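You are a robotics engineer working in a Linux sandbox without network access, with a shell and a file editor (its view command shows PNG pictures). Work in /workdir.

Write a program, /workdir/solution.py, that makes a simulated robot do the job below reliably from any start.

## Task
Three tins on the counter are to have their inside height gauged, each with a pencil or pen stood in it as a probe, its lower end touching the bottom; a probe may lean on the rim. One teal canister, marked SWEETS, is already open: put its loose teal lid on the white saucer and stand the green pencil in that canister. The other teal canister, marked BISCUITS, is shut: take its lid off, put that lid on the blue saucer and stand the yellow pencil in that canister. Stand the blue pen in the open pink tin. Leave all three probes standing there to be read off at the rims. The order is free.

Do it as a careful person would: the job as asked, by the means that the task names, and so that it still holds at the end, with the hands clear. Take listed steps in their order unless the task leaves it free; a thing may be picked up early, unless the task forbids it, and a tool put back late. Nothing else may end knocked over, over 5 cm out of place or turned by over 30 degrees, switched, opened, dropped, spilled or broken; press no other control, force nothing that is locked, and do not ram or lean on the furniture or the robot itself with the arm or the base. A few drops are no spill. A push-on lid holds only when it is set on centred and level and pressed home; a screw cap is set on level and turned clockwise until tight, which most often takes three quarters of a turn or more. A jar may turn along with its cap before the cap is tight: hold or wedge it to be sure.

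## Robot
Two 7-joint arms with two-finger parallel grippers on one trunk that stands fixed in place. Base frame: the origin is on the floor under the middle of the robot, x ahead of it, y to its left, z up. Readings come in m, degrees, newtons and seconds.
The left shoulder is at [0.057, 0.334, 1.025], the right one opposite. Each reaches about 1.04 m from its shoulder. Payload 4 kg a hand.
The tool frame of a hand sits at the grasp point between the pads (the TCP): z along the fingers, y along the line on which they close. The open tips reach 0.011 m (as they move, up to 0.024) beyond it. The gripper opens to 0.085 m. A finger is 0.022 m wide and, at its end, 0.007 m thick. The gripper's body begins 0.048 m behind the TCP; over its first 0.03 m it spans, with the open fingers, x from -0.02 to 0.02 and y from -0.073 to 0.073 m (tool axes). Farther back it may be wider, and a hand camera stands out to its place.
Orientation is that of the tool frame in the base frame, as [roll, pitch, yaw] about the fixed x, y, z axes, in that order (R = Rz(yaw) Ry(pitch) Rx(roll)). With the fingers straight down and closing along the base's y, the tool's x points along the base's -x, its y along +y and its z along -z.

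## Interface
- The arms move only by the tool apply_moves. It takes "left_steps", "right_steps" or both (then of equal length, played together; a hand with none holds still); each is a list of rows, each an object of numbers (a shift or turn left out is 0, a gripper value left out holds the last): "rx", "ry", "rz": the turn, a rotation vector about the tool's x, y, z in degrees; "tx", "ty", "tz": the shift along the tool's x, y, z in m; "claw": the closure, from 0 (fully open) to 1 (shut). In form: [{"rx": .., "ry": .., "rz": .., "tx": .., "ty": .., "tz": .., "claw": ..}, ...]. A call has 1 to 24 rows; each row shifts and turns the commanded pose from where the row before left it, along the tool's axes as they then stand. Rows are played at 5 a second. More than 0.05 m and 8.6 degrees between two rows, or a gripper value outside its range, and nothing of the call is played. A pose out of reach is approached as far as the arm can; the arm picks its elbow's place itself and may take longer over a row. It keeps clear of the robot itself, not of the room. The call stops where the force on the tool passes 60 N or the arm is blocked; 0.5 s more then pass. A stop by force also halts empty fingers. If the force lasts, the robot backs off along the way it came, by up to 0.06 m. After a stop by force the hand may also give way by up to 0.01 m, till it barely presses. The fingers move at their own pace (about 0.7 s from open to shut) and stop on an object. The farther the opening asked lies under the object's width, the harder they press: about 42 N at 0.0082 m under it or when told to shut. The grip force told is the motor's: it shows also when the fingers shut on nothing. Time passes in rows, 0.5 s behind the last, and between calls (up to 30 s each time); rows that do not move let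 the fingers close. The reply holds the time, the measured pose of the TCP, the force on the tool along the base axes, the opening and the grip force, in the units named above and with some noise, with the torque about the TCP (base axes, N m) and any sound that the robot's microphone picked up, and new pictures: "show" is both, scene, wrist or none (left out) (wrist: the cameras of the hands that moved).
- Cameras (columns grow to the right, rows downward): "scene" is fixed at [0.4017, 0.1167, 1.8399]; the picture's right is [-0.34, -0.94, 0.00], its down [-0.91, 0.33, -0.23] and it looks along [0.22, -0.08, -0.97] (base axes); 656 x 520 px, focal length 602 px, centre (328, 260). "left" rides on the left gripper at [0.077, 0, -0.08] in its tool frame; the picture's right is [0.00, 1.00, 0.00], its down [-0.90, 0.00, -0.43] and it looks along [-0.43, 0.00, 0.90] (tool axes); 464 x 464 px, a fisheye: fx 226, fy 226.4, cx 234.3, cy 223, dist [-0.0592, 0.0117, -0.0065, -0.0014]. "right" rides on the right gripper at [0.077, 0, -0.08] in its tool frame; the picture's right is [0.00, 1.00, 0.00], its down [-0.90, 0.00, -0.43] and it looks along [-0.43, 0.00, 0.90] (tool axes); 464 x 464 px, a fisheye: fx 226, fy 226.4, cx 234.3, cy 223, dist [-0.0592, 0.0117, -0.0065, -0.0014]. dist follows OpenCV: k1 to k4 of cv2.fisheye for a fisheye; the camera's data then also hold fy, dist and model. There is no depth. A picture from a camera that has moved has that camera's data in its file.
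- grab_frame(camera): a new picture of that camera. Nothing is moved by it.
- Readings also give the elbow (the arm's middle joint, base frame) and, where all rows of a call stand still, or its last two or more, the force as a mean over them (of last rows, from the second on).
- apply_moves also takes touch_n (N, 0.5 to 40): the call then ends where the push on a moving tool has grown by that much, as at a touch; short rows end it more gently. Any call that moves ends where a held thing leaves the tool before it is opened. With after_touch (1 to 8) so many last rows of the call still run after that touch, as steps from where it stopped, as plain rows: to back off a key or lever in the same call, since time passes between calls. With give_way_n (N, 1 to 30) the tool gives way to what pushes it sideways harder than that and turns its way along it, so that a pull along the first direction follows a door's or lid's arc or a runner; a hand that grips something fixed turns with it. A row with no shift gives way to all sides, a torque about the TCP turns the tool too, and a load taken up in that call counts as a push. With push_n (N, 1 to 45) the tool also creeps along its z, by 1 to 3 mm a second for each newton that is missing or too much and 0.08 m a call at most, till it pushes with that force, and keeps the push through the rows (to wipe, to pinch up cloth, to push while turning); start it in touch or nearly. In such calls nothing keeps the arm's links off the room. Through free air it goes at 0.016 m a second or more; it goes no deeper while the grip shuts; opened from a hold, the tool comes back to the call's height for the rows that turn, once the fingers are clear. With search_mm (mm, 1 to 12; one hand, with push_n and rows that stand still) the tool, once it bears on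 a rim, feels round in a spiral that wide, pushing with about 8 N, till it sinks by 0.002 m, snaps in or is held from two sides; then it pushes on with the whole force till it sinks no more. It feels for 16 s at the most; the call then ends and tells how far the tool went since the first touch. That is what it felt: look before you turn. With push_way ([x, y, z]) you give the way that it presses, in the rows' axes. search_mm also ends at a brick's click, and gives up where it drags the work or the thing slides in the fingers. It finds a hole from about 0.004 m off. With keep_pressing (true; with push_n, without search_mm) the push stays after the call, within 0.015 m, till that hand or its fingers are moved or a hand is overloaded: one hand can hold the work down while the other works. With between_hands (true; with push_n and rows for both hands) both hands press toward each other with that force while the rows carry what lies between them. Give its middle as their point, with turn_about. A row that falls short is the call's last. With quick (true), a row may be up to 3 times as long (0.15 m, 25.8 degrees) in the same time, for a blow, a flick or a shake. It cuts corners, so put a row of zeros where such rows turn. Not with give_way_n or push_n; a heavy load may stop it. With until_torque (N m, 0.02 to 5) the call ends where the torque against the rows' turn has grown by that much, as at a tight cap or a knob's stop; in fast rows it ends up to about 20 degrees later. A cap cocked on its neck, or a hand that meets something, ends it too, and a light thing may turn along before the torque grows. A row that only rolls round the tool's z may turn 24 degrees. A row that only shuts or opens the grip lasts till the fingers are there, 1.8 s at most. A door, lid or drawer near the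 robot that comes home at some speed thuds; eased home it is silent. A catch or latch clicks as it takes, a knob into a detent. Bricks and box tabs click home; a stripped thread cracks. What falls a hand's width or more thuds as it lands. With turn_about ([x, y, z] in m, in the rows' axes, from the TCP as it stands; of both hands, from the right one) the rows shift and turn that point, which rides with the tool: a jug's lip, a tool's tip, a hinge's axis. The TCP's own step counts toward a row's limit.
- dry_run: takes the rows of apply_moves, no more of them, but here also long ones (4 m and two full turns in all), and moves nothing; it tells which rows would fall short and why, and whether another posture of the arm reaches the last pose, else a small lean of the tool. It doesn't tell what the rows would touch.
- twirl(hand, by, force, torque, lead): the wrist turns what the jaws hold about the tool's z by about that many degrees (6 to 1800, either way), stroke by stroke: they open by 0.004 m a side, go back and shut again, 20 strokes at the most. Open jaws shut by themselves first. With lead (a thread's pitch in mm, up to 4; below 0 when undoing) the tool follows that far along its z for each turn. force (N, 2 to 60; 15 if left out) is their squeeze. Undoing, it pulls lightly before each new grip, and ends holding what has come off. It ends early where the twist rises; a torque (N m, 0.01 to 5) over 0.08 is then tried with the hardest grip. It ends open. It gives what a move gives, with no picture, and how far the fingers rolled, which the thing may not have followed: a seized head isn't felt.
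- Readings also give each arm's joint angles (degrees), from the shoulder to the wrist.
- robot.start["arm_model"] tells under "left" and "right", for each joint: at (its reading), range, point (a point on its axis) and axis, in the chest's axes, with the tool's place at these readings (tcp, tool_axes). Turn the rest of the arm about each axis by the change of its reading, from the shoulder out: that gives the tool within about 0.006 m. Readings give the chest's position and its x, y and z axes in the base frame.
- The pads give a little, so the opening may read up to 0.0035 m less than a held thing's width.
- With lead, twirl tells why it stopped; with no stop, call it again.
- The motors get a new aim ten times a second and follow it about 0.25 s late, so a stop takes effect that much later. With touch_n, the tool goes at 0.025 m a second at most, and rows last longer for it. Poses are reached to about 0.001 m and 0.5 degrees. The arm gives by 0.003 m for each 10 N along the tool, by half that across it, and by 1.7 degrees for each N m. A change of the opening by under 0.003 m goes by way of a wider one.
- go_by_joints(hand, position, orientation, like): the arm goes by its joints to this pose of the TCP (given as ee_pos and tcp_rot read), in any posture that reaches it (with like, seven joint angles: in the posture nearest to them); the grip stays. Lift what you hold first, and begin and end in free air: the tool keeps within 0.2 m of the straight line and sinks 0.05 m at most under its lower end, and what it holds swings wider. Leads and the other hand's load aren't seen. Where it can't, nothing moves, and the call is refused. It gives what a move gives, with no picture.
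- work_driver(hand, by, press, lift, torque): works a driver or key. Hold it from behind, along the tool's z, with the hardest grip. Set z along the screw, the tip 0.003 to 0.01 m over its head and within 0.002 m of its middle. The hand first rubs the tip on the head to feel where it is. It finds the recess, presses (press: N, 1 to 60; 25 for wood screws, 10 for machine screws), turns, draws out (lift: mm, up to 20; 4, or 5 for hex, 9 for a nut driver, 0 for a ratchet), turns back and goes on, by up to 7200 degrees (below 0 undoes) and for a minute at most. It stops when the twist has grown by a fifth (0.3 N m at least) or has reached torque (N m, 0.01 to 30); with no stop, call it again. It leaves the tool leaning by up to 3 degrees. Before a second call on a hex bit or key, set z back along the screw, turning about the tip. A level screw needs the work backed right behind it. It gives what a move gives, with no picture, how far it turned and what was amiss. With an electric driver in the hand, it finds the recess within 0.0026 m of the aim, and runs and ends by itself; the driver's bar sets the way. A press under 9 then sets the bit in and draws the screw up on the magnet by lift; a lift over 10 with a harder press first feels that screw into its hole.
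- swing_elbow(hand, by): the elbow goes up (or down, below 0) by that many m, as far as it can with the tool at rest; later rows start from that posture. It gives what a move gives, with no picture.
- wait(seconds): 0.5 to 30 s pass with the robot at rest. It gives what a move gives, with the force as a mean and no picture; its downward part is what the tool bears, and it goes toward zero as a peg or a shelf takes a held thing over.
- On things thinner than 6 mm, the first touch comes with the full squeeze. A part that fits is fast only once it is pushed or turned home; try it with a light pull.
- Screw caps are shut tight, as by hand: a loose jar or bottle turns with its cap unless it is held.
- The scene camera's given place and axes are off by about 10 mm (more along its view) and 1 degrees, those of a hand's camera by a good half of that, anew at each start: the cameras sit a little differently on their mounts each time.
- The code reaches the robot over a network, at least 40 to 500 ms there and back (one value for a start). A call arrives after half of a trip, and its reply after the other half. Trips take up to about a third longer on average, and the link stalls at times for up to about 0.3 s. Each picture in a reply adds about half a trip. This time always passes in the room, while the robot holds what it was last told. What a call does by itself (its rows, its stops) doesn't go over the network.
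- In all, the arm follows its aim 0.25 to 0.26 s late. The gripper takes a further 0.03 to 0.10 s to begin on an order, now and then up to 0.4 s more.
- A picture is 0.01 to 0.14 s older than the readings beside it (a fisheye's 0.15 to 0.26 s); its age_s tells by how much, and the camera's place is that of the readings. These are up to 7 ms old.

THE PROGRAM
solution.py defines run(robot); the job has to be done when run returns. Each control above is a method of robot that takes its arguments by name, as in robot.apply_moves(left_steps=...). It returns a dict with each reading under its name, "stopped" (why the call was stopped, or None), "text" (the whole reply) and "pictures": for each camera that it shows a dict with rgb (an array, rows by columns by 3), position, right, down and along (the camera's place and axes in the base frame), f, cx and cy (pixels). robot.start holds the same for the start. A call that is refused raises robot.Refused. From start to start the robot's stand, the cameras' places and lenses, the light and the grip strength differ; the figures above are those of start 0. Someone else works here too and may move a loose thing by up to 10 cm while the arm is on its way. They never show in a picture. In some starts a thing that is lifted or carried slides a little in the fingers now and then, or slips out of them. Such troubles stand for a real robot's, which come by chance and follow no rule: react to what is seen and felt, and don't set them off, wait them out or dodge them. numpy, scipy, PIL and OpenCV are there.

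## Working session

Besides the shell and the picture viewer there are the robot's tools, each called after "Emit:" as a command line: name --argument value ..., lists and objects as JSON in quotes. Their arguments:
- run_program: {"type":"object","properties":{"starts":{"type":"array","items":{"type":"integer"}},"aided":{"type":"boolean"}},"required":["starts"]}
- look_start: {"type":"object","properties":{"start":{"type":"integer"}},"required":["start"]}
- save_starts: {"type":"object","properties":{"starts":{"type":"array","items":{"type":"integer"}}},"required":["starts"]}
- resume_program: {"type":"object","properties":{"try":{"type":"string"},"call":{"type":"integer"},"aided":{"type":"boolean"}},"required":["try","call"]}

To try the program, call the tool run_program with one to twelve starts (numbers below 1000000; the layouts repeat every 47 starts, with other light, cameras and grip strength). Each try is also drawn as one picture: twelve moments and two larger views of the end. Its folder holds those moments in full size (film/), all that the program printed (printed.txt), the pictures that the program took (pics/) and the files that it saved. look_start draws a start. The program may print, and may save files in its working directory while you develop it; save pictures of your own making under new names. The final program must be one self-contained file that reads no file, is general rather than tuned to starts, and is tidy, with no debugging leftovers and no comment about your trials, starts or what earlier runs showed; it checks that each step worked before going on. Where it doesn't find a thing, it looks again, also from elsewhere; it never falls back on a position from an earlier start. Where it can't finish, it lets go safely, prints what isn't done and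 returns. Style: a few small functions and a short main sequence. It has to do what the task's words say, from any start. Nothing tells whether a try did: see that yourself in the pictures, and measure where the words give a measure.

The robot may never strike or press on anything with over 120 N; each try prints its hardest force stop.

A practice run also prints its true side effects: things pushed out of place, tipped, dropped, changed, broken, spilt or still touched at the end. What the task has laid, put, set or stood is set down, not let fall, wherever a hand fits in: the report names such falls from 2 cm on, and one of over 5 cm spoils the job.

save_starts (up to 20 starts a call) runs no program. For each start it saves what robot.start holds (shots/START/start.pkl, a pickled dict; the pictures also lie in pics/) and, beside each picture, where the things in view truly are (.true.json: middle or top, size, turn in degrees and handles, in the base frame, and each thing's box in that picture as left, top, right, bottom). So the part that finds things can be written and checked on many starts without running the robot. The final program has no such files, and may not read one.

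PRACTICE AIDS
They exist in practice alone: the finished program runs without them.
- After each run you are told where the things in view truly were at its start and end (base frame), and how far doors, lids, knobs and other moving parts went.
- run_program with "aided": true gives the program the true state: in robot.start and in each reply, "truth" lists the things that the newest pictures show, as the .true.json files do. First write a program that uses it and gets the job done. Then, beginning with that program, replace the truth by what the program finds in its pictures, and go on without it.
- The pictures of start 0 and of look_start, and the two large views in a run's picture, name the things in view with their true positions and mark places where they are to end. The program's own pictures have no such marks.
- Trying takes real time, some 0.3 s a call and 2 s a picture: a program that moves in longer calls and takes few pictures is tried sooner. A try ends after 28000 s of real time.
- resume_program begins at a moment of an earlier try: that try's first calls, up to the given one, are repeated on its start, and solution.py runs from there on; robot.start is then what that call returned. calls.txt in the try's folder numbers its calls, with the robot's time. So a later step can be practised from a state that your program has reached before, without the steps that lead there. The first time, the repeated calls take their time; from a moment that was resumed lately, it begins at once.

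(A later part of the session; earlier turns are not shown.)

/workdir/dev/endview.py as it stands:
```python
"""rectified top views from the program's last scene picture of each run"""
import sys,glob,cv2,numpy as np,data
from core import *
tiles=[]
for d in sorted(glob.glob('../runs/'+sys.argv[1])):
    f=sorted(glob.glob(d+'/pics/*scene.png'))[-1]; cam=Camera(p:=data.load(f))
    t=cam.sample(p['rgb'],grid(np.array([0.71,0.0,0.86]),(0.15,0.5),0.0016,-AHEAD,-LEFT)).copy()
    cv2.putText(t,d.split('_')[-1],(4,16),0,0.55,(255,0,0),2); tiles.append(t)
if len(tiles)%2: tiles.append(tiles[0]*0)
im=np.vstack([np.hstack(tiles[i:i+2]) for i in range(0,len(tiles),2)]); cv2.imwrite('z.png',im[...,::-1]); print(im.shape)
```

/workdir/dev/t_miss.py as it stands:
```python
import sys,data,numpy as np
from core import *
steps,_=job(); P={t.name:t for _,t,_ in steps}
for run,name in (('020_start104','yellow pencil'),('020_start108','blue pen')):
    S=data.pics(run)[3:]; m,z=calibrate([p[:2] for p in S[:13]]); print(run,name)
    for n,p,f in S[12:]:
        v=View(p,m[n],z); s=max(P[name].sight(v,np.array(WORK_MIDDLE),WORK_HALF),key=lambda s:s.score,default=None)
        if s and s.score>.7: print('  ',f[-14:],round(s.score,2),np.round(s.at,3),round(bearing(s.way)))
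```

Emit:
run_program --starts '[212,213,214,215,216,217,218,219,220,221,222,223]'

```text
start 212: the program ran to its end; ended at 458 s after 236 calls; force stops 0; side effects: none; picture: runs/021_start212/film.png
truly, at the start (base frame, m): canister middle [0.74, 0.19, 0.835], turned -90.0 degrees; pencil middle [0.57, 0.11, 0.764], turned 0.0 degrees; pencil middle [0.57, -0.08, 0.764], turned 0.0 degrees; jar top [0.71, -0.13, 0.764], turned -90.0 degrees; pen middle [0.56, 0.02, 0.765], turned 0.0 degrees; tea top [0.75, 0.03, 0.764], turned -90.0 degrees; lid middle [0.57, -0.23, 0.782], turned -90.0 degrees; saucer top [0.66, -0.36, 0.766], turned -90.0 degrees; lid middle [0.74, 0.19, 0.918], turned -90.0 degrees; saucer top [0.65, 0.38, 0.766], turned -90.0 degrees; canister middle [0.71, -0.13, 0.835], turned -90.0 degrees; tea tin middle [0.75, 0.03, 0.816], turned -90.0 degrees; saucer middle [0.66, -0.36, 0.77], turned -90.0 degrees
truly, at the end (base frame, m): canister middle [0.74, 0.19, 0.835], turned -90.0 degrees; pencil middle [0.763, 0.185, 0.847], turned 167.0 degrees; pencil middle [0.732, -0.125, 0.847], turned -166.0 degrees; jar top [0.71, -0.13, 0.764], turned -90.0 degrees; pen middle [0.767, 0.018, 0.832], turned 154.0 degrees; tea top [0.75, 0.03, 0.764], turned -90.0 degrees; lid middle [0.662, -0.362, 0.794], turned -103.0 degrees; saucer top [0.66, -0.36, 0.766], turned -90.0 degrees; lid middle [0.648, 0.38, 0.794], turned -70.0 degrees; saucer top [0.65, 0.38, 0.766], turned -90.0 degrees; open mango pouch middle [0.61, 0.755, 0.768]; saucer middle [0.65, 0.38, 0.77], turned -90.0 degrees; saucer middle [0.66, -0.36, 0.77], turned -90.0 degrees
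truly, parts that move: sealer timer dial turns from 0 (shut) to 180 (open) degrees: 0 at the start, 0 to 0 on the way, 0 at the end; sealer arm turns from -24 (shut) to 0 (open) degrees: -24 at the start, -24 to -24 on the way, -24 at the end; kitchen scale tare button slides from 0 (shut) to 2 (open) mm: -0 at the start, -0 to -0 on the way, -0 at the end; left stock cupboard door turns from 0 (shut) to 108 (open) degrees: 0 at the start, 0 to 0 on the way, 0 at the end
Steps seen to be done: 0 of 5.
Steps seen to be done: 1 of 5.
Steps seen to be done: 2 of 5.
Steps seen to be done: 3 of 5.
Steps seen to be done: 4 of 5.
Steps seen to be done: 5 of 5.

start 213: the program ran to its end; ended at 511 s after 278 calls; force stops 0; side effects: none; picture: runs/021_start213/film.png
truly, at the start (base frame, m): canister middle [0.79, 0.19, 0.835], turned -90.0 degrees; pencil middle [0.62, 0.11, 0.764], turned 0.0 degrees; pencil middle [0.62, -0.08, 0.764], turned 0.0 degrees; jar top [0.76, -0.13, 0.764], turned -90.0 degrees; pen middle [0.61, 0.02, 0.765], turned 0.0 degrees; tea top [0.8, 0.03, 0.764], turned -90.0 degrees; lid middle [0.62, -0.23, 0.782], turned -90.0 degrees; saucer top [0.71, -0.36, 0.766], turned -90.0 degrees; lid middle [0.79, 0.19, 0.918], turned -90.0 degrees; saucer top [0.7, 0.38, 0.766], turned -90.0 degrees; saucer middle [0.7, 0.38, 0.77], turned -90.0 degrees
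truly, at the end (base frame, m): canister middle [0.79, 0.189, 0.835], turned -90.0 degrees; pencil middle [0.814, 0.184, 0.848], turned 166.0 degrees; pencil middle [0.782, -0.122, 0.848], turned -165.0 degrees; jar top [0.76, -0.13, 0.764], turned -90.0 degrees; pen middle [0.815, 0.042, 0.832], turned -156.0 degrees; tea top [0.8, 0.03, 0.764], turned -90.0 degrees; lid middle [0.712, -0.362, 0.794], turned -102.0 degrees; saucer top [0.71, -0.36, 0.766], turned -90.0 degrees; lid middle [0.701, 0.38, 0.794], turned -75.0 degrees; saucer top [0.7, 0.38, 0.766], turned -90.0 degrees; open mango pouch middle [0.66, 0.755, 0.768]
truly, parts that move: sealer timer dial turns from 0 (shut) to 180 (open) degrees: 0 at the start, 0 to 0 on the way, 0 at the end; sealer arm turns from -24 (shut) to 0 (open) degrees: -24 at the start, -24 to -24 on the way, -24 at the end; kitchen scale tare button slides from 0 (shut) to 2 (open) mm: -0 at the start, -0 to -0 on the way, -0 at the end; left stock cupboard door turns from 0 (shut) to 108 (open) degrees: 0 at the start, 0 to 0 on the way, 0 at the end
Steps seen to be done: 0 of 5.
Steps seen to be done: 1 of 5.
Steps seen to be done: 2 of 5.
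Setback: the blue pen slipped out of the fingers.
Steps seen to be done: 2 of 5.
Steps seen to be done: 3 of 5.
Steps seen to be done: 4 of 5.
Steps seen to be done: 5 of 5.

start 214: the program ran to its end; ended at 564 s after 275 calls; force stops 0; side effects: none; picture: runs/021_start214/film.png
truly, at the start (base frame, m): canister middle [0.74, 0.24, 0.835], turned -90.0 degrees; pencil middle [0.57, 0.16, 0.764], turned 0.0 degrees; jar top [0.74, 0.24, 0.764], turned -90.0 degrees; pencil middle [0.57, -0.03, 0.764], turned 0.0 degrees; jar top [0.71, -0.08, 0.764], turned -90.0 degrees; pen middle [0.56, 0.07, 0.765], turned 0.0 degrees; tea top [0.75, 0.08, 0.764], turned -90.0 degrees; lid middle [0.57, -0.18, 0.782], turned -90.0 degrees; saucer top [0.66, -0.31, 0.766], turned -90.0 degrees; lid middle [0.74, 0.24, 0.918], turned -90.0 degrees; saucer top [0.65, 0.43, 0.766], turned -90.0 degrees; canister middle [0.71, -0.08, 0.835], turned -90.0 degrees; saucer middle [0.65, 0.43, 0.77], turned -90.0 degrees; saucer middle [0.66, -0.31, 0.77], turned -90.0 degrees
truly, at the end (base frame, m): canister middle [0.74, 0.239, 0.835], turned -90.0 degrees; pencil middle [0.763, 0.233, 0.847], turned 167.0 degrees; pencil middle [0.732, -0.073, 0.847], turned -160.0 degrees; jar top [0.71, -0.08, 0.764], turned -90.0 degrees; pen middle [0.767, 0.069, 0.832], turned 156.0 degrees; tea top [0.75, 0.08, 0.764], turned -90.0 degrees; lid middle [0.661, -0.312, 0.794], turned -105.0 degrees; saucer top [0.66, -0.31, 0.766], turned -90.0 degrees; lid middle [0.653, 0.428, 0.794], turned -73.0 degrees; saucer top [0.65, 0.43, 0.766], turned -90.0 degrees; saucer middle [0.65, 0.43, 0.77], turned -90.0 degrees; open mango pouch middle [0.61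, 0.805, 0.768]
truly, parts that move: sealer timer dial turns from 0 (shut) to 180 (open) degrees: 0 at the start, 0 to 0 on the way, 0 at the end; sealer arm turns from -24 (shut) to 0 (open) degrees: -24 at the start, -24 to -24 on the way, -24 at the end; kitchen scale tare button slides from 0 (shut) to 2 (open) mm: -0 at the start, -0 to -0 on the way, -0 at the end; left stock cupboard door turns from 0 (shut) to 108 (open) degrees: 0 at the start, 0 to 0 on the way, 0 at the end
Steps seen to be done: 0 of 5.
Steps seen to be done: 1 of 5.
Steps seen to be done: 2 of 5.
Steps seen to be done: 3 of 5.
Steps seen to be done: 4 of 5.
Setback: the yellow pencil slipped out of the fingers.
Steps seen to be done: 4 of 5.
Steps seen to be done: 5 of 5.

start 215: the program ran to its end; ended at 492 s after 234 calls; force stops 0; side effects: none; picture: runs/021_start215/film.png
truly, at the start (base frame, m): canister middle [0.69, 0.19, 0.835], turned -90.0 degrees; pencil middle [0.52, 0.11, 0.764], turned 0.0 degrees; pencil middle [0.52, -0.08, 0.764], turned 0.0 degrees; jar top [0.66, -0.13, 0.764], turned -90.0 degrees; pen middle [0.51, 0.02, 0.765], turned 0.0 degrees; tea top [0.7, 0.03, 0.764], turned -90.0 degrees; lid middle [0.52, -0.23, 0.782], turned -90.0 degrees; saucer top [0.61, -0.36, 0.766], turned -90.0 degrees; lid middle [0.69, 0.19, 0.918], turned -90.0 degrees; saucer top [0.6, 0.38, 0.766], turned -90.0 degrees; saucer middle [0.6, 0.38, 0.77], turned -90.0 degrees; tea tin middle [0.7, 0.03, 0.816], turned -90.0 degrees; canister middle [0.66, -0.13, 0.835], turned -90.0 degrees
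truly, at the end (base frame, m): canister middle [0.689, 0.189, 0.835], turned -90.0 degrees; pencil middle [0.711, 0.184, 0.847], turned 166.0 degrees; jar top [0.689, 0.189, 0.764], turned -90.0 degrees; pencil middle [0.682, -0.125, 0.847], turned -169.0 degrees; jar top [0.66, -0.13, 0.764], turned -90.0 degrees; pen middle [0.715, 0.013, 0.832], turned 143.0 degrees; tea top [0.7, 0.03, 0.764], turned -90.0 degrees; lid middle [0.61, -0.36, 0.794], turned -106.0 degrees; saucer top [0.61, -0.36, 0.766], turned -90.0 degrees; lid middle [0.601, 0.378, 0.794], turned -73.0 degrees; saucer top [0.6, 0.38, 0.766], turned -90.0 degrees; open mango pouch middle [0.56, 0.755, 0.768]; saucer middle [0.6, 0.38, 0.77], turned -90.0 degrees; kitchen scale tare button middle [0.746, 0.666, 0.779], slid to -0.0 (shut 0.0, open 0.002); saucer middle [0.61, -0.36, 0.77], turned -90.0 degrees; sealed nutmeg pouch middle [0.775, -0.585, 0.767]
truly, parts that move: kitchen scale tare button slides from 0 (shut) to 2 (open) mm: -0 at the start, -0 to -0 on the way, -0 at the end; sealer timer dial turns from 0 (shut) to 180 (open) degrees: 0 at the start, 0 to 0 on the way, 0 at the end; sealer arm turns from -24 (shut) to 0 (open) degrees: -24 at the start, -24 to -24 on the way, -24 at the end; left stock cupboard door turns from 0 (shut) to 108 (open) degrees: 0 at the start, 0 to 0 on the way, 0 at the end
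Steps seen to be done: 0 of 5.
Steps seen to be done: 1 of 5.
Steps seen to be done: 2 of 5.
Steps seen to be done: 3 of 5.
Steps seen to be done: 4 of 5.
Steps seen to be done: 5 of 5.

start 216: the program ran to its end; ended at 440 s after 235 calls; force stops 0; side effects: none; picture: runs/021_start216/film.png
truly, at the start (base frame, m): canister middle [0.74, 0.14, 0.835], turned -90.0 degrees; pencil middle [0.57, 0.06, 0.764], turned 0.0 degrees; jar top [0.74, 0.14, 0.764], turned -90.0 degrees; pencil middle [0.57, -0.13, 0.764], turned 0.0 degrees; jar top [0.71, -0.18, 0.764], turned -90.0 degrees; pen middle [0.56, -0.03, 0.765], turned 0.0 degrees; tea top [0.75, -0.02, 0.764], turned -90.0 degrees; lid middle [0.57, -0.28, 0.782], turned -90.0 degrees; saucer top [0.66, -0.41, 0.766], turned -90.0 degrees; lid middle [0.74, 0.14, 0.918], turned -90.0 degrees; saucer top [0.65, 0.33, 0.766], turned -90.0 degrees; canister middle [0.71, -0.18, 0.835], turned -90.0 degrees; saucer middle [0.65, 0.33, 0.77], turned -90.0 degrees; saucer middle [0.66, -0.41, 0.77], turned -90.0 degrees; tea tin middle [0.75, -0.02, 0.816], turned -90.0 degrees; thank-you card middle [0.81, -0.21, 0.761], turned -95.0 degrees
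truly, at the end (base frame, m): canister middle [0.741, 0.142, 0.835], turned -90.0 degrees; pencil middle [0.765, 0.138, 0.848], turned 162.0 degrees; jar top [0.741, 0.142, 0.764], turned -90.0 degrees; pencil middle [0.733, -0.175, 0.847], turned -167.0 degrees; jar top [0.71, -0.18, 0.764], turned -90.0 degrees; pen middle [0.767, -0.005, 0.831], turned -126.0 degrees; tea top [0.75, -0.02, 0.764], turned -90.0 degrees; lid middle [0.664, -0.411, 0.794], turned -103.0 degrees; saucer top [0.66, -0.41, 0.766], turned -90.0 degrees; lid middle [0.652, 0.334, 0.794], turned -74.0 degrees; saucer top [0.65, 0.331, 0.766], turned -91.0 degrees; saucer middle [0.66, -0.41, 0.77], turned -90.0 degrees
truly, parts that move: sealer timer dial turns from 0 (shut) to 180 (open) degrees: 0 at the start, 0 to 0 on the way, 0 at the end; sealer arm turns from -24 (shut) to 0 (open) degrees: -24 at the start, -24 to -24 on the way, -24 at the end; kitchen scale tare button slides from 0 (shut) to 2 (open) mm: -0 at the start, -0 to -0 on the way, -0 at the end; left stock cupboard door turns from 0 (shut) to 108 (open) degrees: 0 at the start, 0 to 0 on the way, 0 at the end
Steps seen to be done: 0 of 5.
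Steps seen to be done: 1 of 5.
Steps seen to be done: 2 of 5.
Steps seen to be done: 3 of 5.
Steps seen to be done: 4 of 5.
Steps seen to be done: 5 of 5.

start 217: the program ran to its end; ended at 450 s after 235 calls; force stops 0; side effects: none; picture: runs/021_start217/film.png
truly, at the start (base frame, m): canister middle [0.74, 0.19, 0.835], turned -90.0 degrees; pencil middle [0.57, 0.11, 0.764], turned 0.0 degrees; jar top [0.74, 0.19, 0.764], turned -90.0 degrees; pencil middle [0.57, -0.08, 0.764], turned 0.0 degrees; jar top [0.71, -0.13, 0.764], turned -90.0 degrees; pen middle [0.56, 0.02, 0.765], turned 0.0 degrees; tea top [0.75, 0.03, 0.764], turned -90.0 degrees; lid middle [0.57, -0.23, 0.782], turned -90.0 degrees; saucer top [0.66, -0.36, 0.766], turned -90.0 degrees; lid middle [0.74, 0.19, 0.918], turned -90.0 degrees; saucer top [0.65, 0.38, 0.766], turned -90.0 degrees; canister middle [0.71, -0.13, 0.835], turned -90.0 degrees; saucer middle [0.65, 0.38, 0.77], turned -90.0 degrees; tea tin middle [0.75, 0.03, 0.816], turned -90.0 degrees; saucer middle [0.66, -0.36, 0.77], turned -90.0 degrees
truly, at the end (base frame, m): canister middle [0.74, 0.19, 0.835], turned -90.0 degrees; pencil middle [0.764, 0.186, 0.847], turned 161.0 degrees; jar top [0.74, 0.19, 0.764], turned -90.0 degrees; pencil middle [0.732, -0.126, 0.847], turned -166.0 degrees; jar top [0.71, -0.13, 0.764], turned -90.0 degrees; pen middle [0.767, 0.019, 0.832], turned 154.0 degrees; tea top [0.75, 0.03, 0.764], turned -90.0 degrees; lid middle [0.661, -0.361, 0.794], turned -103.0 degrees; saucer top [0.66, -0.36, 0.766], turned -90.0 degrees; lid middle [0.65, 0.382, 0.794], turned -74.0 degrees; saucer top [0.65, 0.38, 0.766], turned -90.0 degrees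; saucer middle [0.65, 0.38, 0.77], turned -90.0 degrees; saucer middle [0.66, -0.36, 0.77], turned -90.0 degrees
truly, parts that move: sealer timer dial turns from 0 (shut) to 180 (open) degrees: 0 at the start, 0 to 0 on the way, 0 at the end; sealer arm turns from -24 (shut) to 0 (open) degrees: -24 at the start, -24 to -24 on the way, -24 at the end; kitchen scale tare button slides from 0 (shut) to 2 (open) mm: -0 at the start, -0 to -0 on the way, -0 at the end; left stock cupboard door turns from 0 (shut) to 108 (open) degrees: 0 at the start, 0 to 0 on the way, 0 at the end
Steps seen to be done: 0 of 5.
Steps seen to be done: 1 of 5.
Steps seen to be done: 2 of 5.
Steps seen to be done: 3 of 5.
Steps seen to be done: 4 of 5.
Steps seen to be done: 5 of 5.

start 218: the program ran to its end; ended at 428 s after 236 calls; force stops 0; side effects: none; picture: runs/021_start218/film.png
truly, at the start (base frame, m): canister middle [0.79, 0.19, 0.835], turned -90.0 degrees; pencil middle [0.62, 0.11, 0.764], turned 0.0 degrees; pencil middle [0.62, -0.08, 0.764], turned 0.0 degrees; jar top [0.76, -0.13, 0.764], turned -90.0 degrees; pen middle [0.61, 0.02, 0.765], turned 0.0 degrees; tea top [0.8, 0.03, 0.764], turned -90.0 degrees; lid middle [0.62, -0.23, 0.782], turned -90.0 degrees; saucer top [0.71, -0.36, 0.766], turned -90.0 degrees; lid middle [0.79, 0.19, 0.918], turned -90.0 degrees; saucer top [0.7, 0.38, 0.766], turned -90.0 degrees; saucer middle [0.7, 0.38, 0.77], turned -90.0 degrees; canister middle [0.76, -0.13, 0.835], turned -90.0 degrees
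truly, at the end (base frame, m): canister middle [0.791, 0.191, 0.835], turned -90.0 degrees; pencil middle [0.813, 0.186, 0.847], turned 167.0 degrees; pencil middle [0.782, -0.123, 0.847], turned -163.0 degrees; jar top [0.76, -0.13, 0.764], turned -90.0 degrees; pen middle [0.816, 0.019, 0.832], turned 163.0 degrees; tea top [0.8, 0.03, 0.764], turned -90.0 degrees; lid middle [0.713, -0.362, 0.794], turned -102.0 degrees; saucer top [0.71, -0.361, 0.766], turned -90.0 degrees; lid middle [0.701, 0.378, 0.794], turned -75.0 degrees; saucer top [0.7, 0.38, 0.766], turned -90.0 degrees; open mango pouch middle [0.66, 0.755, 0.768]
truly, parts that move: sealer timer dial turns from 0 (shut) to 180 (open) degrees: 0 at the start, 0 to 0 on the way, 0 at the end; sealer arm turns from -24 (shut) to 0 (open) degrees: -24 at the start, -24 to -24 on the way, -24 at the end; kitchen scale tare button slides from 0 (shut) to 2 (open) mm: -0 at the start, -0 to -0 on the way, -0 at the end; left stock cupboard door turns from 0 (shut) to 108 (open) degrees: 0 at the start, 0 to 0 on the way, 0 at the end
Steps seen to be done: 0 of 5.
Steps seen to be done: 1 of 5.
Steps seen to be done: 2 of 5.
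Steps seen to be done: 3 of 5.
Steps seen to be done: 4 of 5.
Steps seen to be done: 5 of 5.

start 219: the program ran to its end; ended at 401 s after 235 calls; force stops 0; side effects: none; picture: runs/021_start219/film.png
truly, at the start (base frame, m): canister middle [0.74, 0.24, 0.835], turned -90.0 degrees; pencil middle [0.57, 0.16, 0.764], turned 0.0 degrees; jar top [0.74, 0.24, 0.764], turned -90.0 degrees; pencil middle [0.57, -0.03, 0.764], turned 0.0 degrees; jar top [0.71, -0.08, 0.764], turned -90.0 degrees; pen middle [0.56, 0.07, 0.765], turned 0.0 degrees; tea top [0.75, 0.08, 0.764], turned -90.0 degrees; lid middle [0.57, -0.18, 0.782], turned -90.0 degrees; saucer top [0.66, -0.31, 0.766], turned -90.0 degrees; lid middle [0.74, 0.24, 0.918], turned -90.0 degrees; saucer top [0.65, 0.43, 0.766], turned -90.0 degrees; canister middle [0.71, -0.08, 0.835], turned -90.0 degrees; tea tin middle [0.75, 0.08, 0.816], turned -90.0 degrees; saucer middle [0.66, -0.31, 0.77], turned -90.0 degrees
truly, at the end (base frame, m): canister middle [0.74, 0.241, 0.835], turned -90.0 degrees; pencil middle [0.763, 0.241, 0.847], turned 171.0 degrees; pencil middle [0.732, -0.072, 0.847], turned -159.0 degrees; jar top [0.71, -0.08, 0.764], turned -90.0 degrees; pen middle [0.768, 0.073, 0.832], turned 152.0 degrees; tea top [0.75, 0.08, 0.764], turned -90.0 degrees; lid middle [0.661, -0.314, 0.794], turned -103.0 degrees; saucer top [0.66, -0.31, 0.766], turned -90.0 degrees; lid middle [0.651, 0.431, 0.794], turned -72.0 degrees; saucer top [0.651, 0.43, 0.766], turned -90.0 degrees; saucer middle [0.651, 0.43, 0.77], turned -90.0 degrees; open mango pouch middle [0.61, 0.805, 0.768]
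truly, parts that move: sealer timer dial turns from 0 (shut) to 180 (open) degrees: 0 at the start, 0 to 0 on the way, 0 at the end; sealer arm turns from -24 (shut) to 0 (open) degrees: -24 at the start, -24 to -24 on the way, -24 at the end; kitchen scale tare button slides from 0 (shut) to 2 (open) mm: -0 at the start, -0 to -0 on the way, -0 at the end; left stock cupboard door turns from 0 (shut) to 108 (open) degrees: 0 at the start, 0 to 0 on the way, 0 at the end
Steps seen to be done: 0 of 5.
Steps seen to be done: 1 of 5.
Steps seen to be done: 2 of 5.
Steps seen to be done: 3 of 5.
Steps seen to be done: 4 of 5.
Steps seen to be done: 5 of 5.

start 220: the program ran to its end; ended at 519 s after 248 calls; force stops 0; side effects: none; picture: runs/021_start220/film.png
truly, at the start (base frame, m): canister middle [0.69, 0.19, 0.835], turned -90.0 degrees; pencil middle [0.52, 0.11, 0.764], turned 0.0 degrees; pencil middle [0.52, -0.08, 0.764], turned 0.0 degrees; jar top [0.66, -0.13, 0.764], turned -90.0 degrees; pen middle [0.51, 0.02, 0.765], turned 0.0 degrees; tea top [0.7, 0.03, 0.764], turned -90.0 degrees; lid middle [0.52, -0.23, 0.782], turned -90.0 degrees; saucer top [0.61, -0.36, 0.766], turned -90.0 degrees; lid middle [0.69, 0.19, 0.918], turned -90.0 degrees; saucer top [0.6, 0.38, 0.766], turned -90.0 degrees; saucer middle [0.6, 0.38, 0.77], turned -90.0 degrees; tea tin middle [0.7, 0.03, 0.816], turned -90.0 degrees; sealer timer dial middle [0.781, 0.27, 0.788], turned to 0.0 degrees (shut 0.0, open 180.0); sponge middle [0.76, 0.43, 0.776]; canister middle [0.66, -0.13, 0.835], turned -90.0 degrees
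truly, at the end (base frame, m): canister middle [0.69, 0.189, 0.835], turned -90.0 degrees; pencil middle [0.714, 0.184, 0.848], turned 163.0 degrees; jar top [0.69, 0.189, 0.764], turned -90.0 degrees; pencil middle [0.682, -0.123, 0.847], turned -164.0 degrees; jar top [0.66, -0.13, 0.764], turned -90.0 degrees; pen middle [0.717, 0.018, 0.832], turned 152.0 degrees; tea top [0.7, 0.03, 0.764], turned -90.0 degrees; lid middle [0.612, -0.361, 0.794], turned -109.0 degrees; saucer top [0.61, -0.36, 0.766], turned -90.0 degrees; lid middle [0.599, 0.378, 0.794], turned -73.0 degrees; saucer top [0.6, 0.38, 0.766], turned -90.0 degrees; open mango pouch middle [0.56, 0.755, 0.768]; saucer middle [0.6, 0.38, 0.77], turned -90.0 degrees; kitchen scale tare button middle [0.746, 0.666, 0.779], slid to -0.0 (shut 0.0, open 0.002); saucer middle [0.61, -0.36, 0.77], turned -90.0 degrees; sealed nutmeg pouch middle [0.775, -0.585, 0.767]
truly, parts that move: sealer timer dial turns from 0 (shut) to 180 (open) degrees: 0 at the start, 0 to 0 on the way, 0 at the end; sealer arm turns from -24 (shut) to 0 (open) degrees: -24 at the start, -24 to -24 on the way, -24 at the end; kitchen scale tare button slides from 0 (shut) to 2 (open) mm: -0 at the start, -0 to -0 on the way, -0 at the end; left stock cupboard door turns from 0 (shut) to 108 (open) degrees: 0 at the start, 0 to 0 on the way, 0 at the end
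Steps seen to be done: 0 of 5.
Steps seen to be done: 1 of 5.
Steps seen to be done: 2 of 5.
Steps seen to be done: 3 of 5.
Steps seen to be done: 4 of 5.
Steps seen to be done: 5 of 5.

start 221: the program ran to its end; ended at 454 s after 255 calls; force stops 0; side effects: none; picture: runs/021_start221/film.png
truly, at the start (base frame, m): canister middle [0.74, 0.14, 0.835], turned -90.0 degrees; pencil middle [0.57, 0.06, 0.764], turned 0.0 degrees; pencil middle [0.57, -0.13, 0.764], turned 0.0 degrees; jar top [0.71, -0.18, 0.764], turned -90.0 degrees; pen middle [0.56, -0.03, 0.765], turned 0.0 degrees; tea top [0.75, -0.02, 0.764], turned -90.0 degrees; lid middle [0.57, -0.28, 0.782], turned -90.0 degrees; saucer top [0.66, -0.41, 0.766], turned -90.0 degrees; lid middle [0.74, 0.14, 0.918], turned -90.0 degrees; saucer top [0.65, 0.33, 0.766], turned -90.0 degrees; saucer middle [0.65, 0.33, 0.77], turned -90.0 degrees; canister middle [0.71, -0.18, 0.835], turned -90.0 degrees; tea tin middle [0.75, -0.02, 0.816], turned -90.0 degrees
truly, at the end (base frame, m): canister middle [0.74, 0.138, 0.835], turned -90.0 degrees; pencil middle [0.762, 0.133, 0.847], turned 169.0 degrees; jar top [0.74, 0.138, 0.764], turned -90.0 degrees; pencil middle [0.732, -0.174, 0.847], turned -171.0 degrees; jar top [0.71, -0.18, 0.764], turned -90.0 degrees; pen middle [0.766, -0.004, 0.831], turned -144.0 degrees; tea top [0.75, -0.02, 0.764], turned -90.0 degrees; lid middle [0.662, -0.411, 0.794], turned -103.0 degrees; saucer top [0.66, -0.41, 0.766], turned -90.0 degrees; lid middle [0.653, 0.329, 0.794], turned -74.0 degrees; saucer top [0.65, 0.33, 0.766], turned -90.0 degrees; open mango pouch middle [0.61, 0.705, 0.768]; saucer middle [0.66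, -0.41, 0.77], turned -90.0 degrees
truly, parts that move: sealer timer dial turns from 0 (shut) to 180 (open) degrees: 0 at the start, 0 to 0 on the way, 0 at the end; sealer arm turns from -24 (shut) to 0 (open) degrees: -24 at the start, -24 to -24 on the way, -24 at the end; kitchen scale tare button slides from 0 (shut) to 2 (open) mm: -0 at the start, -0 to -0 on the way, -0 at the end; left stock cupboard door turns from 0 (shut) to 108 (open) degrees: 0 at the start, 0 to 0 on the way, 0 at the end
Steps seen to be done: 0 of 5.
Steps seen to be done: 1 of 5.
Steps seen to be done: 2 of 5.
Setback: the fingers missed the blue pen.
Steps seen to be done: 2 of 5.
Steps seen to be done: 3 of 5.
Steps seen to be done: 4 of 5.
Steps seen to be done: 5 of 5.

start 222: the program ran to its end; ended at 466 s after 235 calls; force stops 0; side effects: none; picture: runs/021_start222/film.png
truly, at the start (base frame, m): canister middle [0.74, 0.19, 0.835], turned -90.0 degrees; pencil middle [0.57, 0.11, 0.764], turned 0.0 degrees; pencil middle [0.57, -0.08, 0.764], turned 0.0 degrees; jar top [0.71, -0.13, 0.764], turned -90.0 degrees; pen middle [0.56, 0.02, 0.765], turned 0.0 degrees; tea top [0.75, 0.03, 0.764], turned -90.0 degrees; lid middle [0.57, -0.23, 0.782], turned -90.0 degrees; saucer top [0.66, -0.36, 0.766], turned -90.0 degrees; lid middle [0.74, 0.19, 0.918], turned -90.0 degrees; saucer top [0.65, 0.38, 0.766], turned -90.0 degrees; canister middle [0.71, -0.13, 0.835], turned -90.0 degrees; tea tin middle [0.75, 0.03, 0.816], turned -90.0 degrees
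truly, at the end (base frame, m): canister middle [0.74, 0.191, 0.835], turned -90.0 degrees; pencil middle [0.761, 0.185, 0.847], turned 169.0 degrees; pencil middle [0.732, -0.124, 0.847], turned -173.0 degrees; jar top [0.71, -0.13, 0.764], turned -90.0 degrees; pen middle [0.766, 0.015, 0.832], turned 133.0 degrees; tea top [0.75, 0.03, 0.764], turned -90.0 degrees; lid middle [0.664, -0.362, 0.794], turned -102.0 degrees; saucer top [0.66, -0.36, 0.766], turned -90.0 degrees; lid middle [0.649, 0.379, 0.794], turned -74.0 degrees; saucer top [0.65, 0.38, 0.766], turned -90.0 degrees; open mango pouch middle [0.61, 0.755, 0.768]; saucer middle [0.65, 0.38, 0.77], turned -90.0 degrees; saucer middle [0.66, -0.36, 0.77], turned -90.0 degrees
truly, parts that move: sealer timer dial turns from 0 (shut) to 180 (open) degrees: 0 at the start, 0 to 0 on the way, 0 at the end; sealer arm turns from -24 (shut) to 0 (open) degrees: -24 at the start, -24 to -24 on the way, -24 at the end; kitchen scale tare button slides from 0 (shut) to 2 (open) mm: -0 at the start, -0 to -0 on the way, -0 at the end; left stock cupboard door turns from 0 (shut) to 108 (open) degrees: 0 at the start, 0 to 0 on the way, 0 at the end
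Steps seen to be done: 0 of 5.
Steps seen to be done: 1 of 5.
Steps seen to be done: 2 of 5.
Steps seen to be done: 3 of 5.
Steps seen to be done: 4 of 5.
Steps seen to be done: 5 of 5.

start 223: the program ran to its end; ended at 448 s after 236 calls; force stops 0; side effects: none; picture: runs/021_start223/film.png
truly, at the start (base frame, m): canister middle [0.74, 0.24, 0.835], turned -90.0 degrees; pencil middle [0.57, 0.16, 0.764], turned 0.0 degrees; jar top [0.74, 0.24, 0.764], turned -90.0 degrees; pencil middle [0.57, -0.03, 0.764], turned 0.0 degrees; jar top [0.71, -0.08, 0.764], turned -90.0 degrees; pen middle [0.56, 0.07, 0.765], turned 0.0 degrees; tea top [0.75, 0.08, 0.764], turned -90.0 degrees; lid middle [0.57, -0.18, 0.782], turned -90.0 degrees; saucer top [0.66, -0.31, 0.766], turned -90.0 degrees; lid middle [0.74, 0.24, 0.918], turned -90.0 degrees; saucer top [0.65, 0.43, 0.766], turned -90.0 degrees; saucer middle [0.65, 0.43, 0.77], turned -90.0 degrees; canister middle [0.71, -0.08, 0.835], turned -90.0 degrees; saucer middle [0.66, -0.31, 0.77], turned -90.0 degrees; tea tin middle [0.75, 0.08, 0.816], turned -90.0 degrees; sealer timer dial middle [0.831, 0.32, 0.788], turned to 0.0 degrees (shut 0.0, open 180.0)
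truly, at the end (base frame, m): canister middle [0.74, 0.24, 0.835], turned -90.0 degrees; pencil middle [0.762, 0.235, 0.847], turned 170.0 degrees; pencil middle [0.733, -0.074, 0.848], turned -160.0 degrees; jar top [0.71, -0.08, 0.764], turned -90.0 degrees; pen middle [0.767, 0.07, 0.832], turned 166.0 degrees; tea top [0.75, 0.08, 0.764], turned -90.0 degrees; lid middle [0.662, -0.312, 0.794], turned -104.0 degrees; saucer top [0.66, -0.31, 0.766], turned -90.0 degrees; lid middle [0.65, 0.429, 0.794], turned -74.0 degrees; saucer top [0.65, 0.43, 0.766], turned -90.0 degrees; saucer middle [0.65, 0.43, 0.77], turned -90.0 degrees; open mango pouch middle [0.61, 0.805, 0.768]
truly, parts that move: sealer timer dial turns from 0 (shut) to 180 (open) degrees: 0 at the start, 0 to 0 on the way, 0 at the end; sealer arm turns from -24 (shut) to 0 (open) degrees: -24 at the start, -24 to -24 on the way, -24 at the end; kitchen scale tare button slides from 0 (shut) to 2 (open) mm: -0 at the start, -0 to -0 on the way, -0 at the end; left stock cupboard door turns from 0 (shut) to 108 (open) degrees: 0 at the start, 0 to 0 on the way, 0 at the end
Steps seen to be done: 0 of 5.
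Steps seen to be done: 1 of 5.
Steps seen to be done: 2 of 5.
Steps seen to be done: 3 of 5.
Steps seen to be done: 4 of 5.
Steps seen to be done: 5 of 5.
```

```bash
cd /workdir/dev; python3 endview.py '021_*'
cmp core_v7.py ../solution.py && cmp ../runs/021_start223/solution.py ../solution.py && echo same; grep -nE "open\(.*['\"]|pickle|truth|import os|import sys" ../solution.py; grep -n "#" ../solution.py; sed -i "s/(('020_start104','yellow pencil'),('020_start108','blue pen'))/(('021_start221','blue pen'),)/" t_miss.py; python3 t_miss.py | head -12
```

```text
(1134, 1250, 3)
same
17:# Hue, its tolerance and the least saturation, with the counter taken as white.
40:# ---------------------------------------------------------------- seeing
277:# ---------------------------------------------------------------- the things
353:# ---------------------------------------------------------------- moving
534:# ---------------------------------------------------------------- the counter as a whole
536:# Where the left hand looks from, as (place, heading, tilt, roll); the right hand mirrors it.
692:# ---------------------------------------------------------------- taking and setting down
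857:# ---------------------------------------------------------------- the steps
021_start221 blue pen
   /063_scene.png 0.97 [ 0.562 -0.029  0.766] 0
   /064_scene.png 0.97 [ 0.562 -0.029  0.766] 0
   /068_right.png 0.97 [ 0.561 -0.03   0.766] -3
   s/085_left.png 0.82 [ 0.818 -0.35   0.766] -173
   /105_scene.png 0.97 [ 0.562 -0.029  0.766] 0
   /125_right.png 0.74 [0.619 0.405 0.766] 48
   /144_scene.png 0.97 [ 0.562 -0.029  0.766] 0
   /148_right.png 0.93 [ 0.565 -0.03   0.766] 0
   /165_scene.png 0.96 [ 0.614 -0.095  0.766] -2
   /169_right.png 0.94 [ 0.618 -0.095  0.766] -2
   /184_right.png 0.89 [0.639 0.284 0.766] -174
```

View /workdir/dev/z.png

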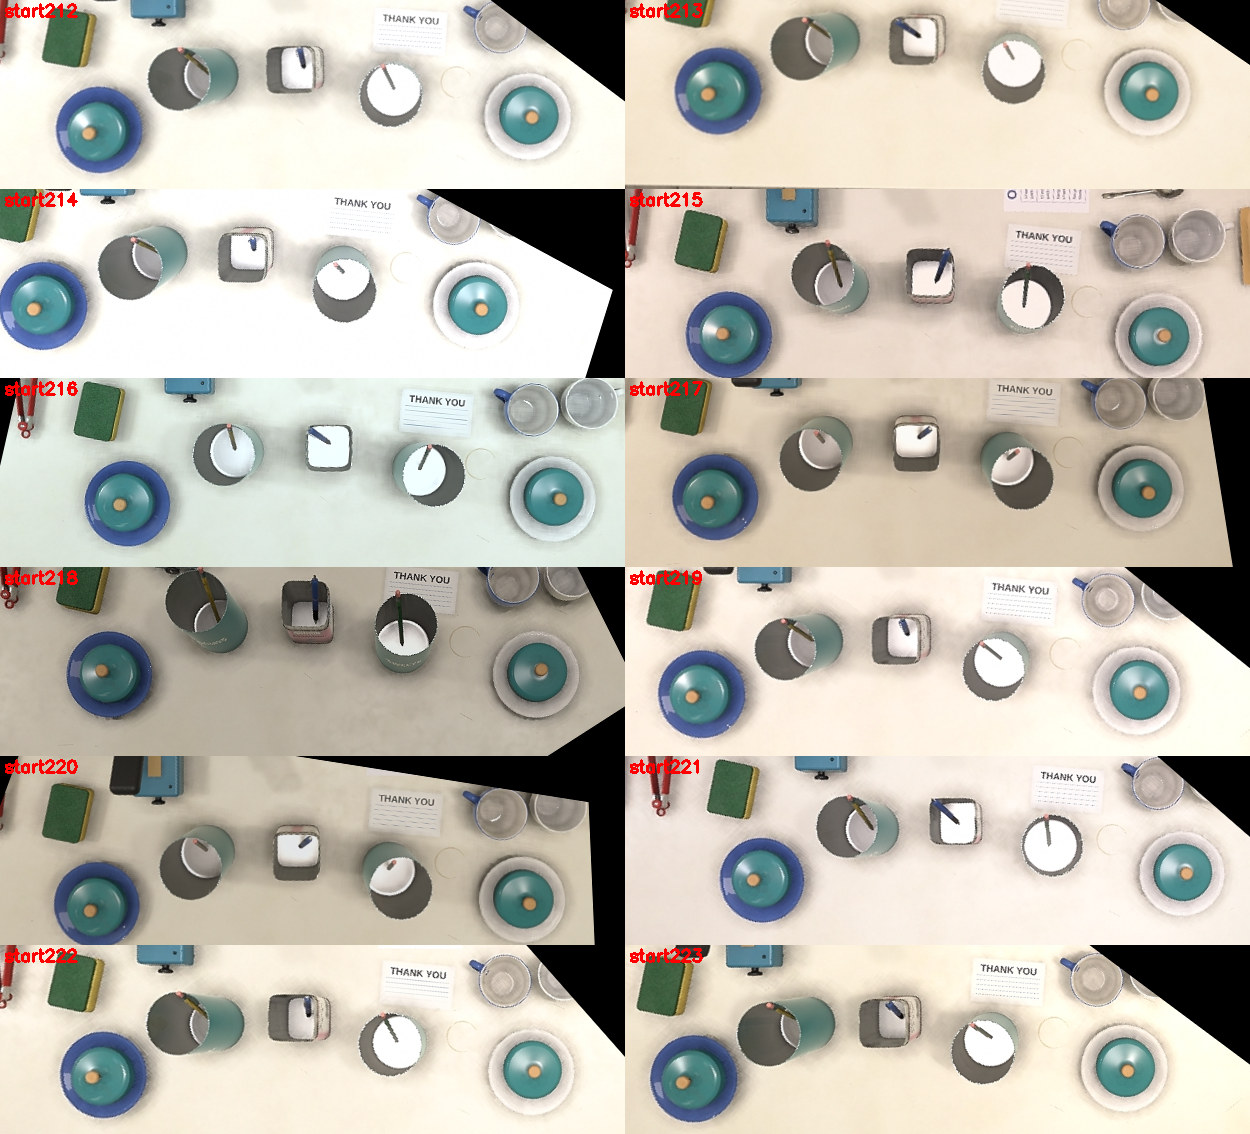

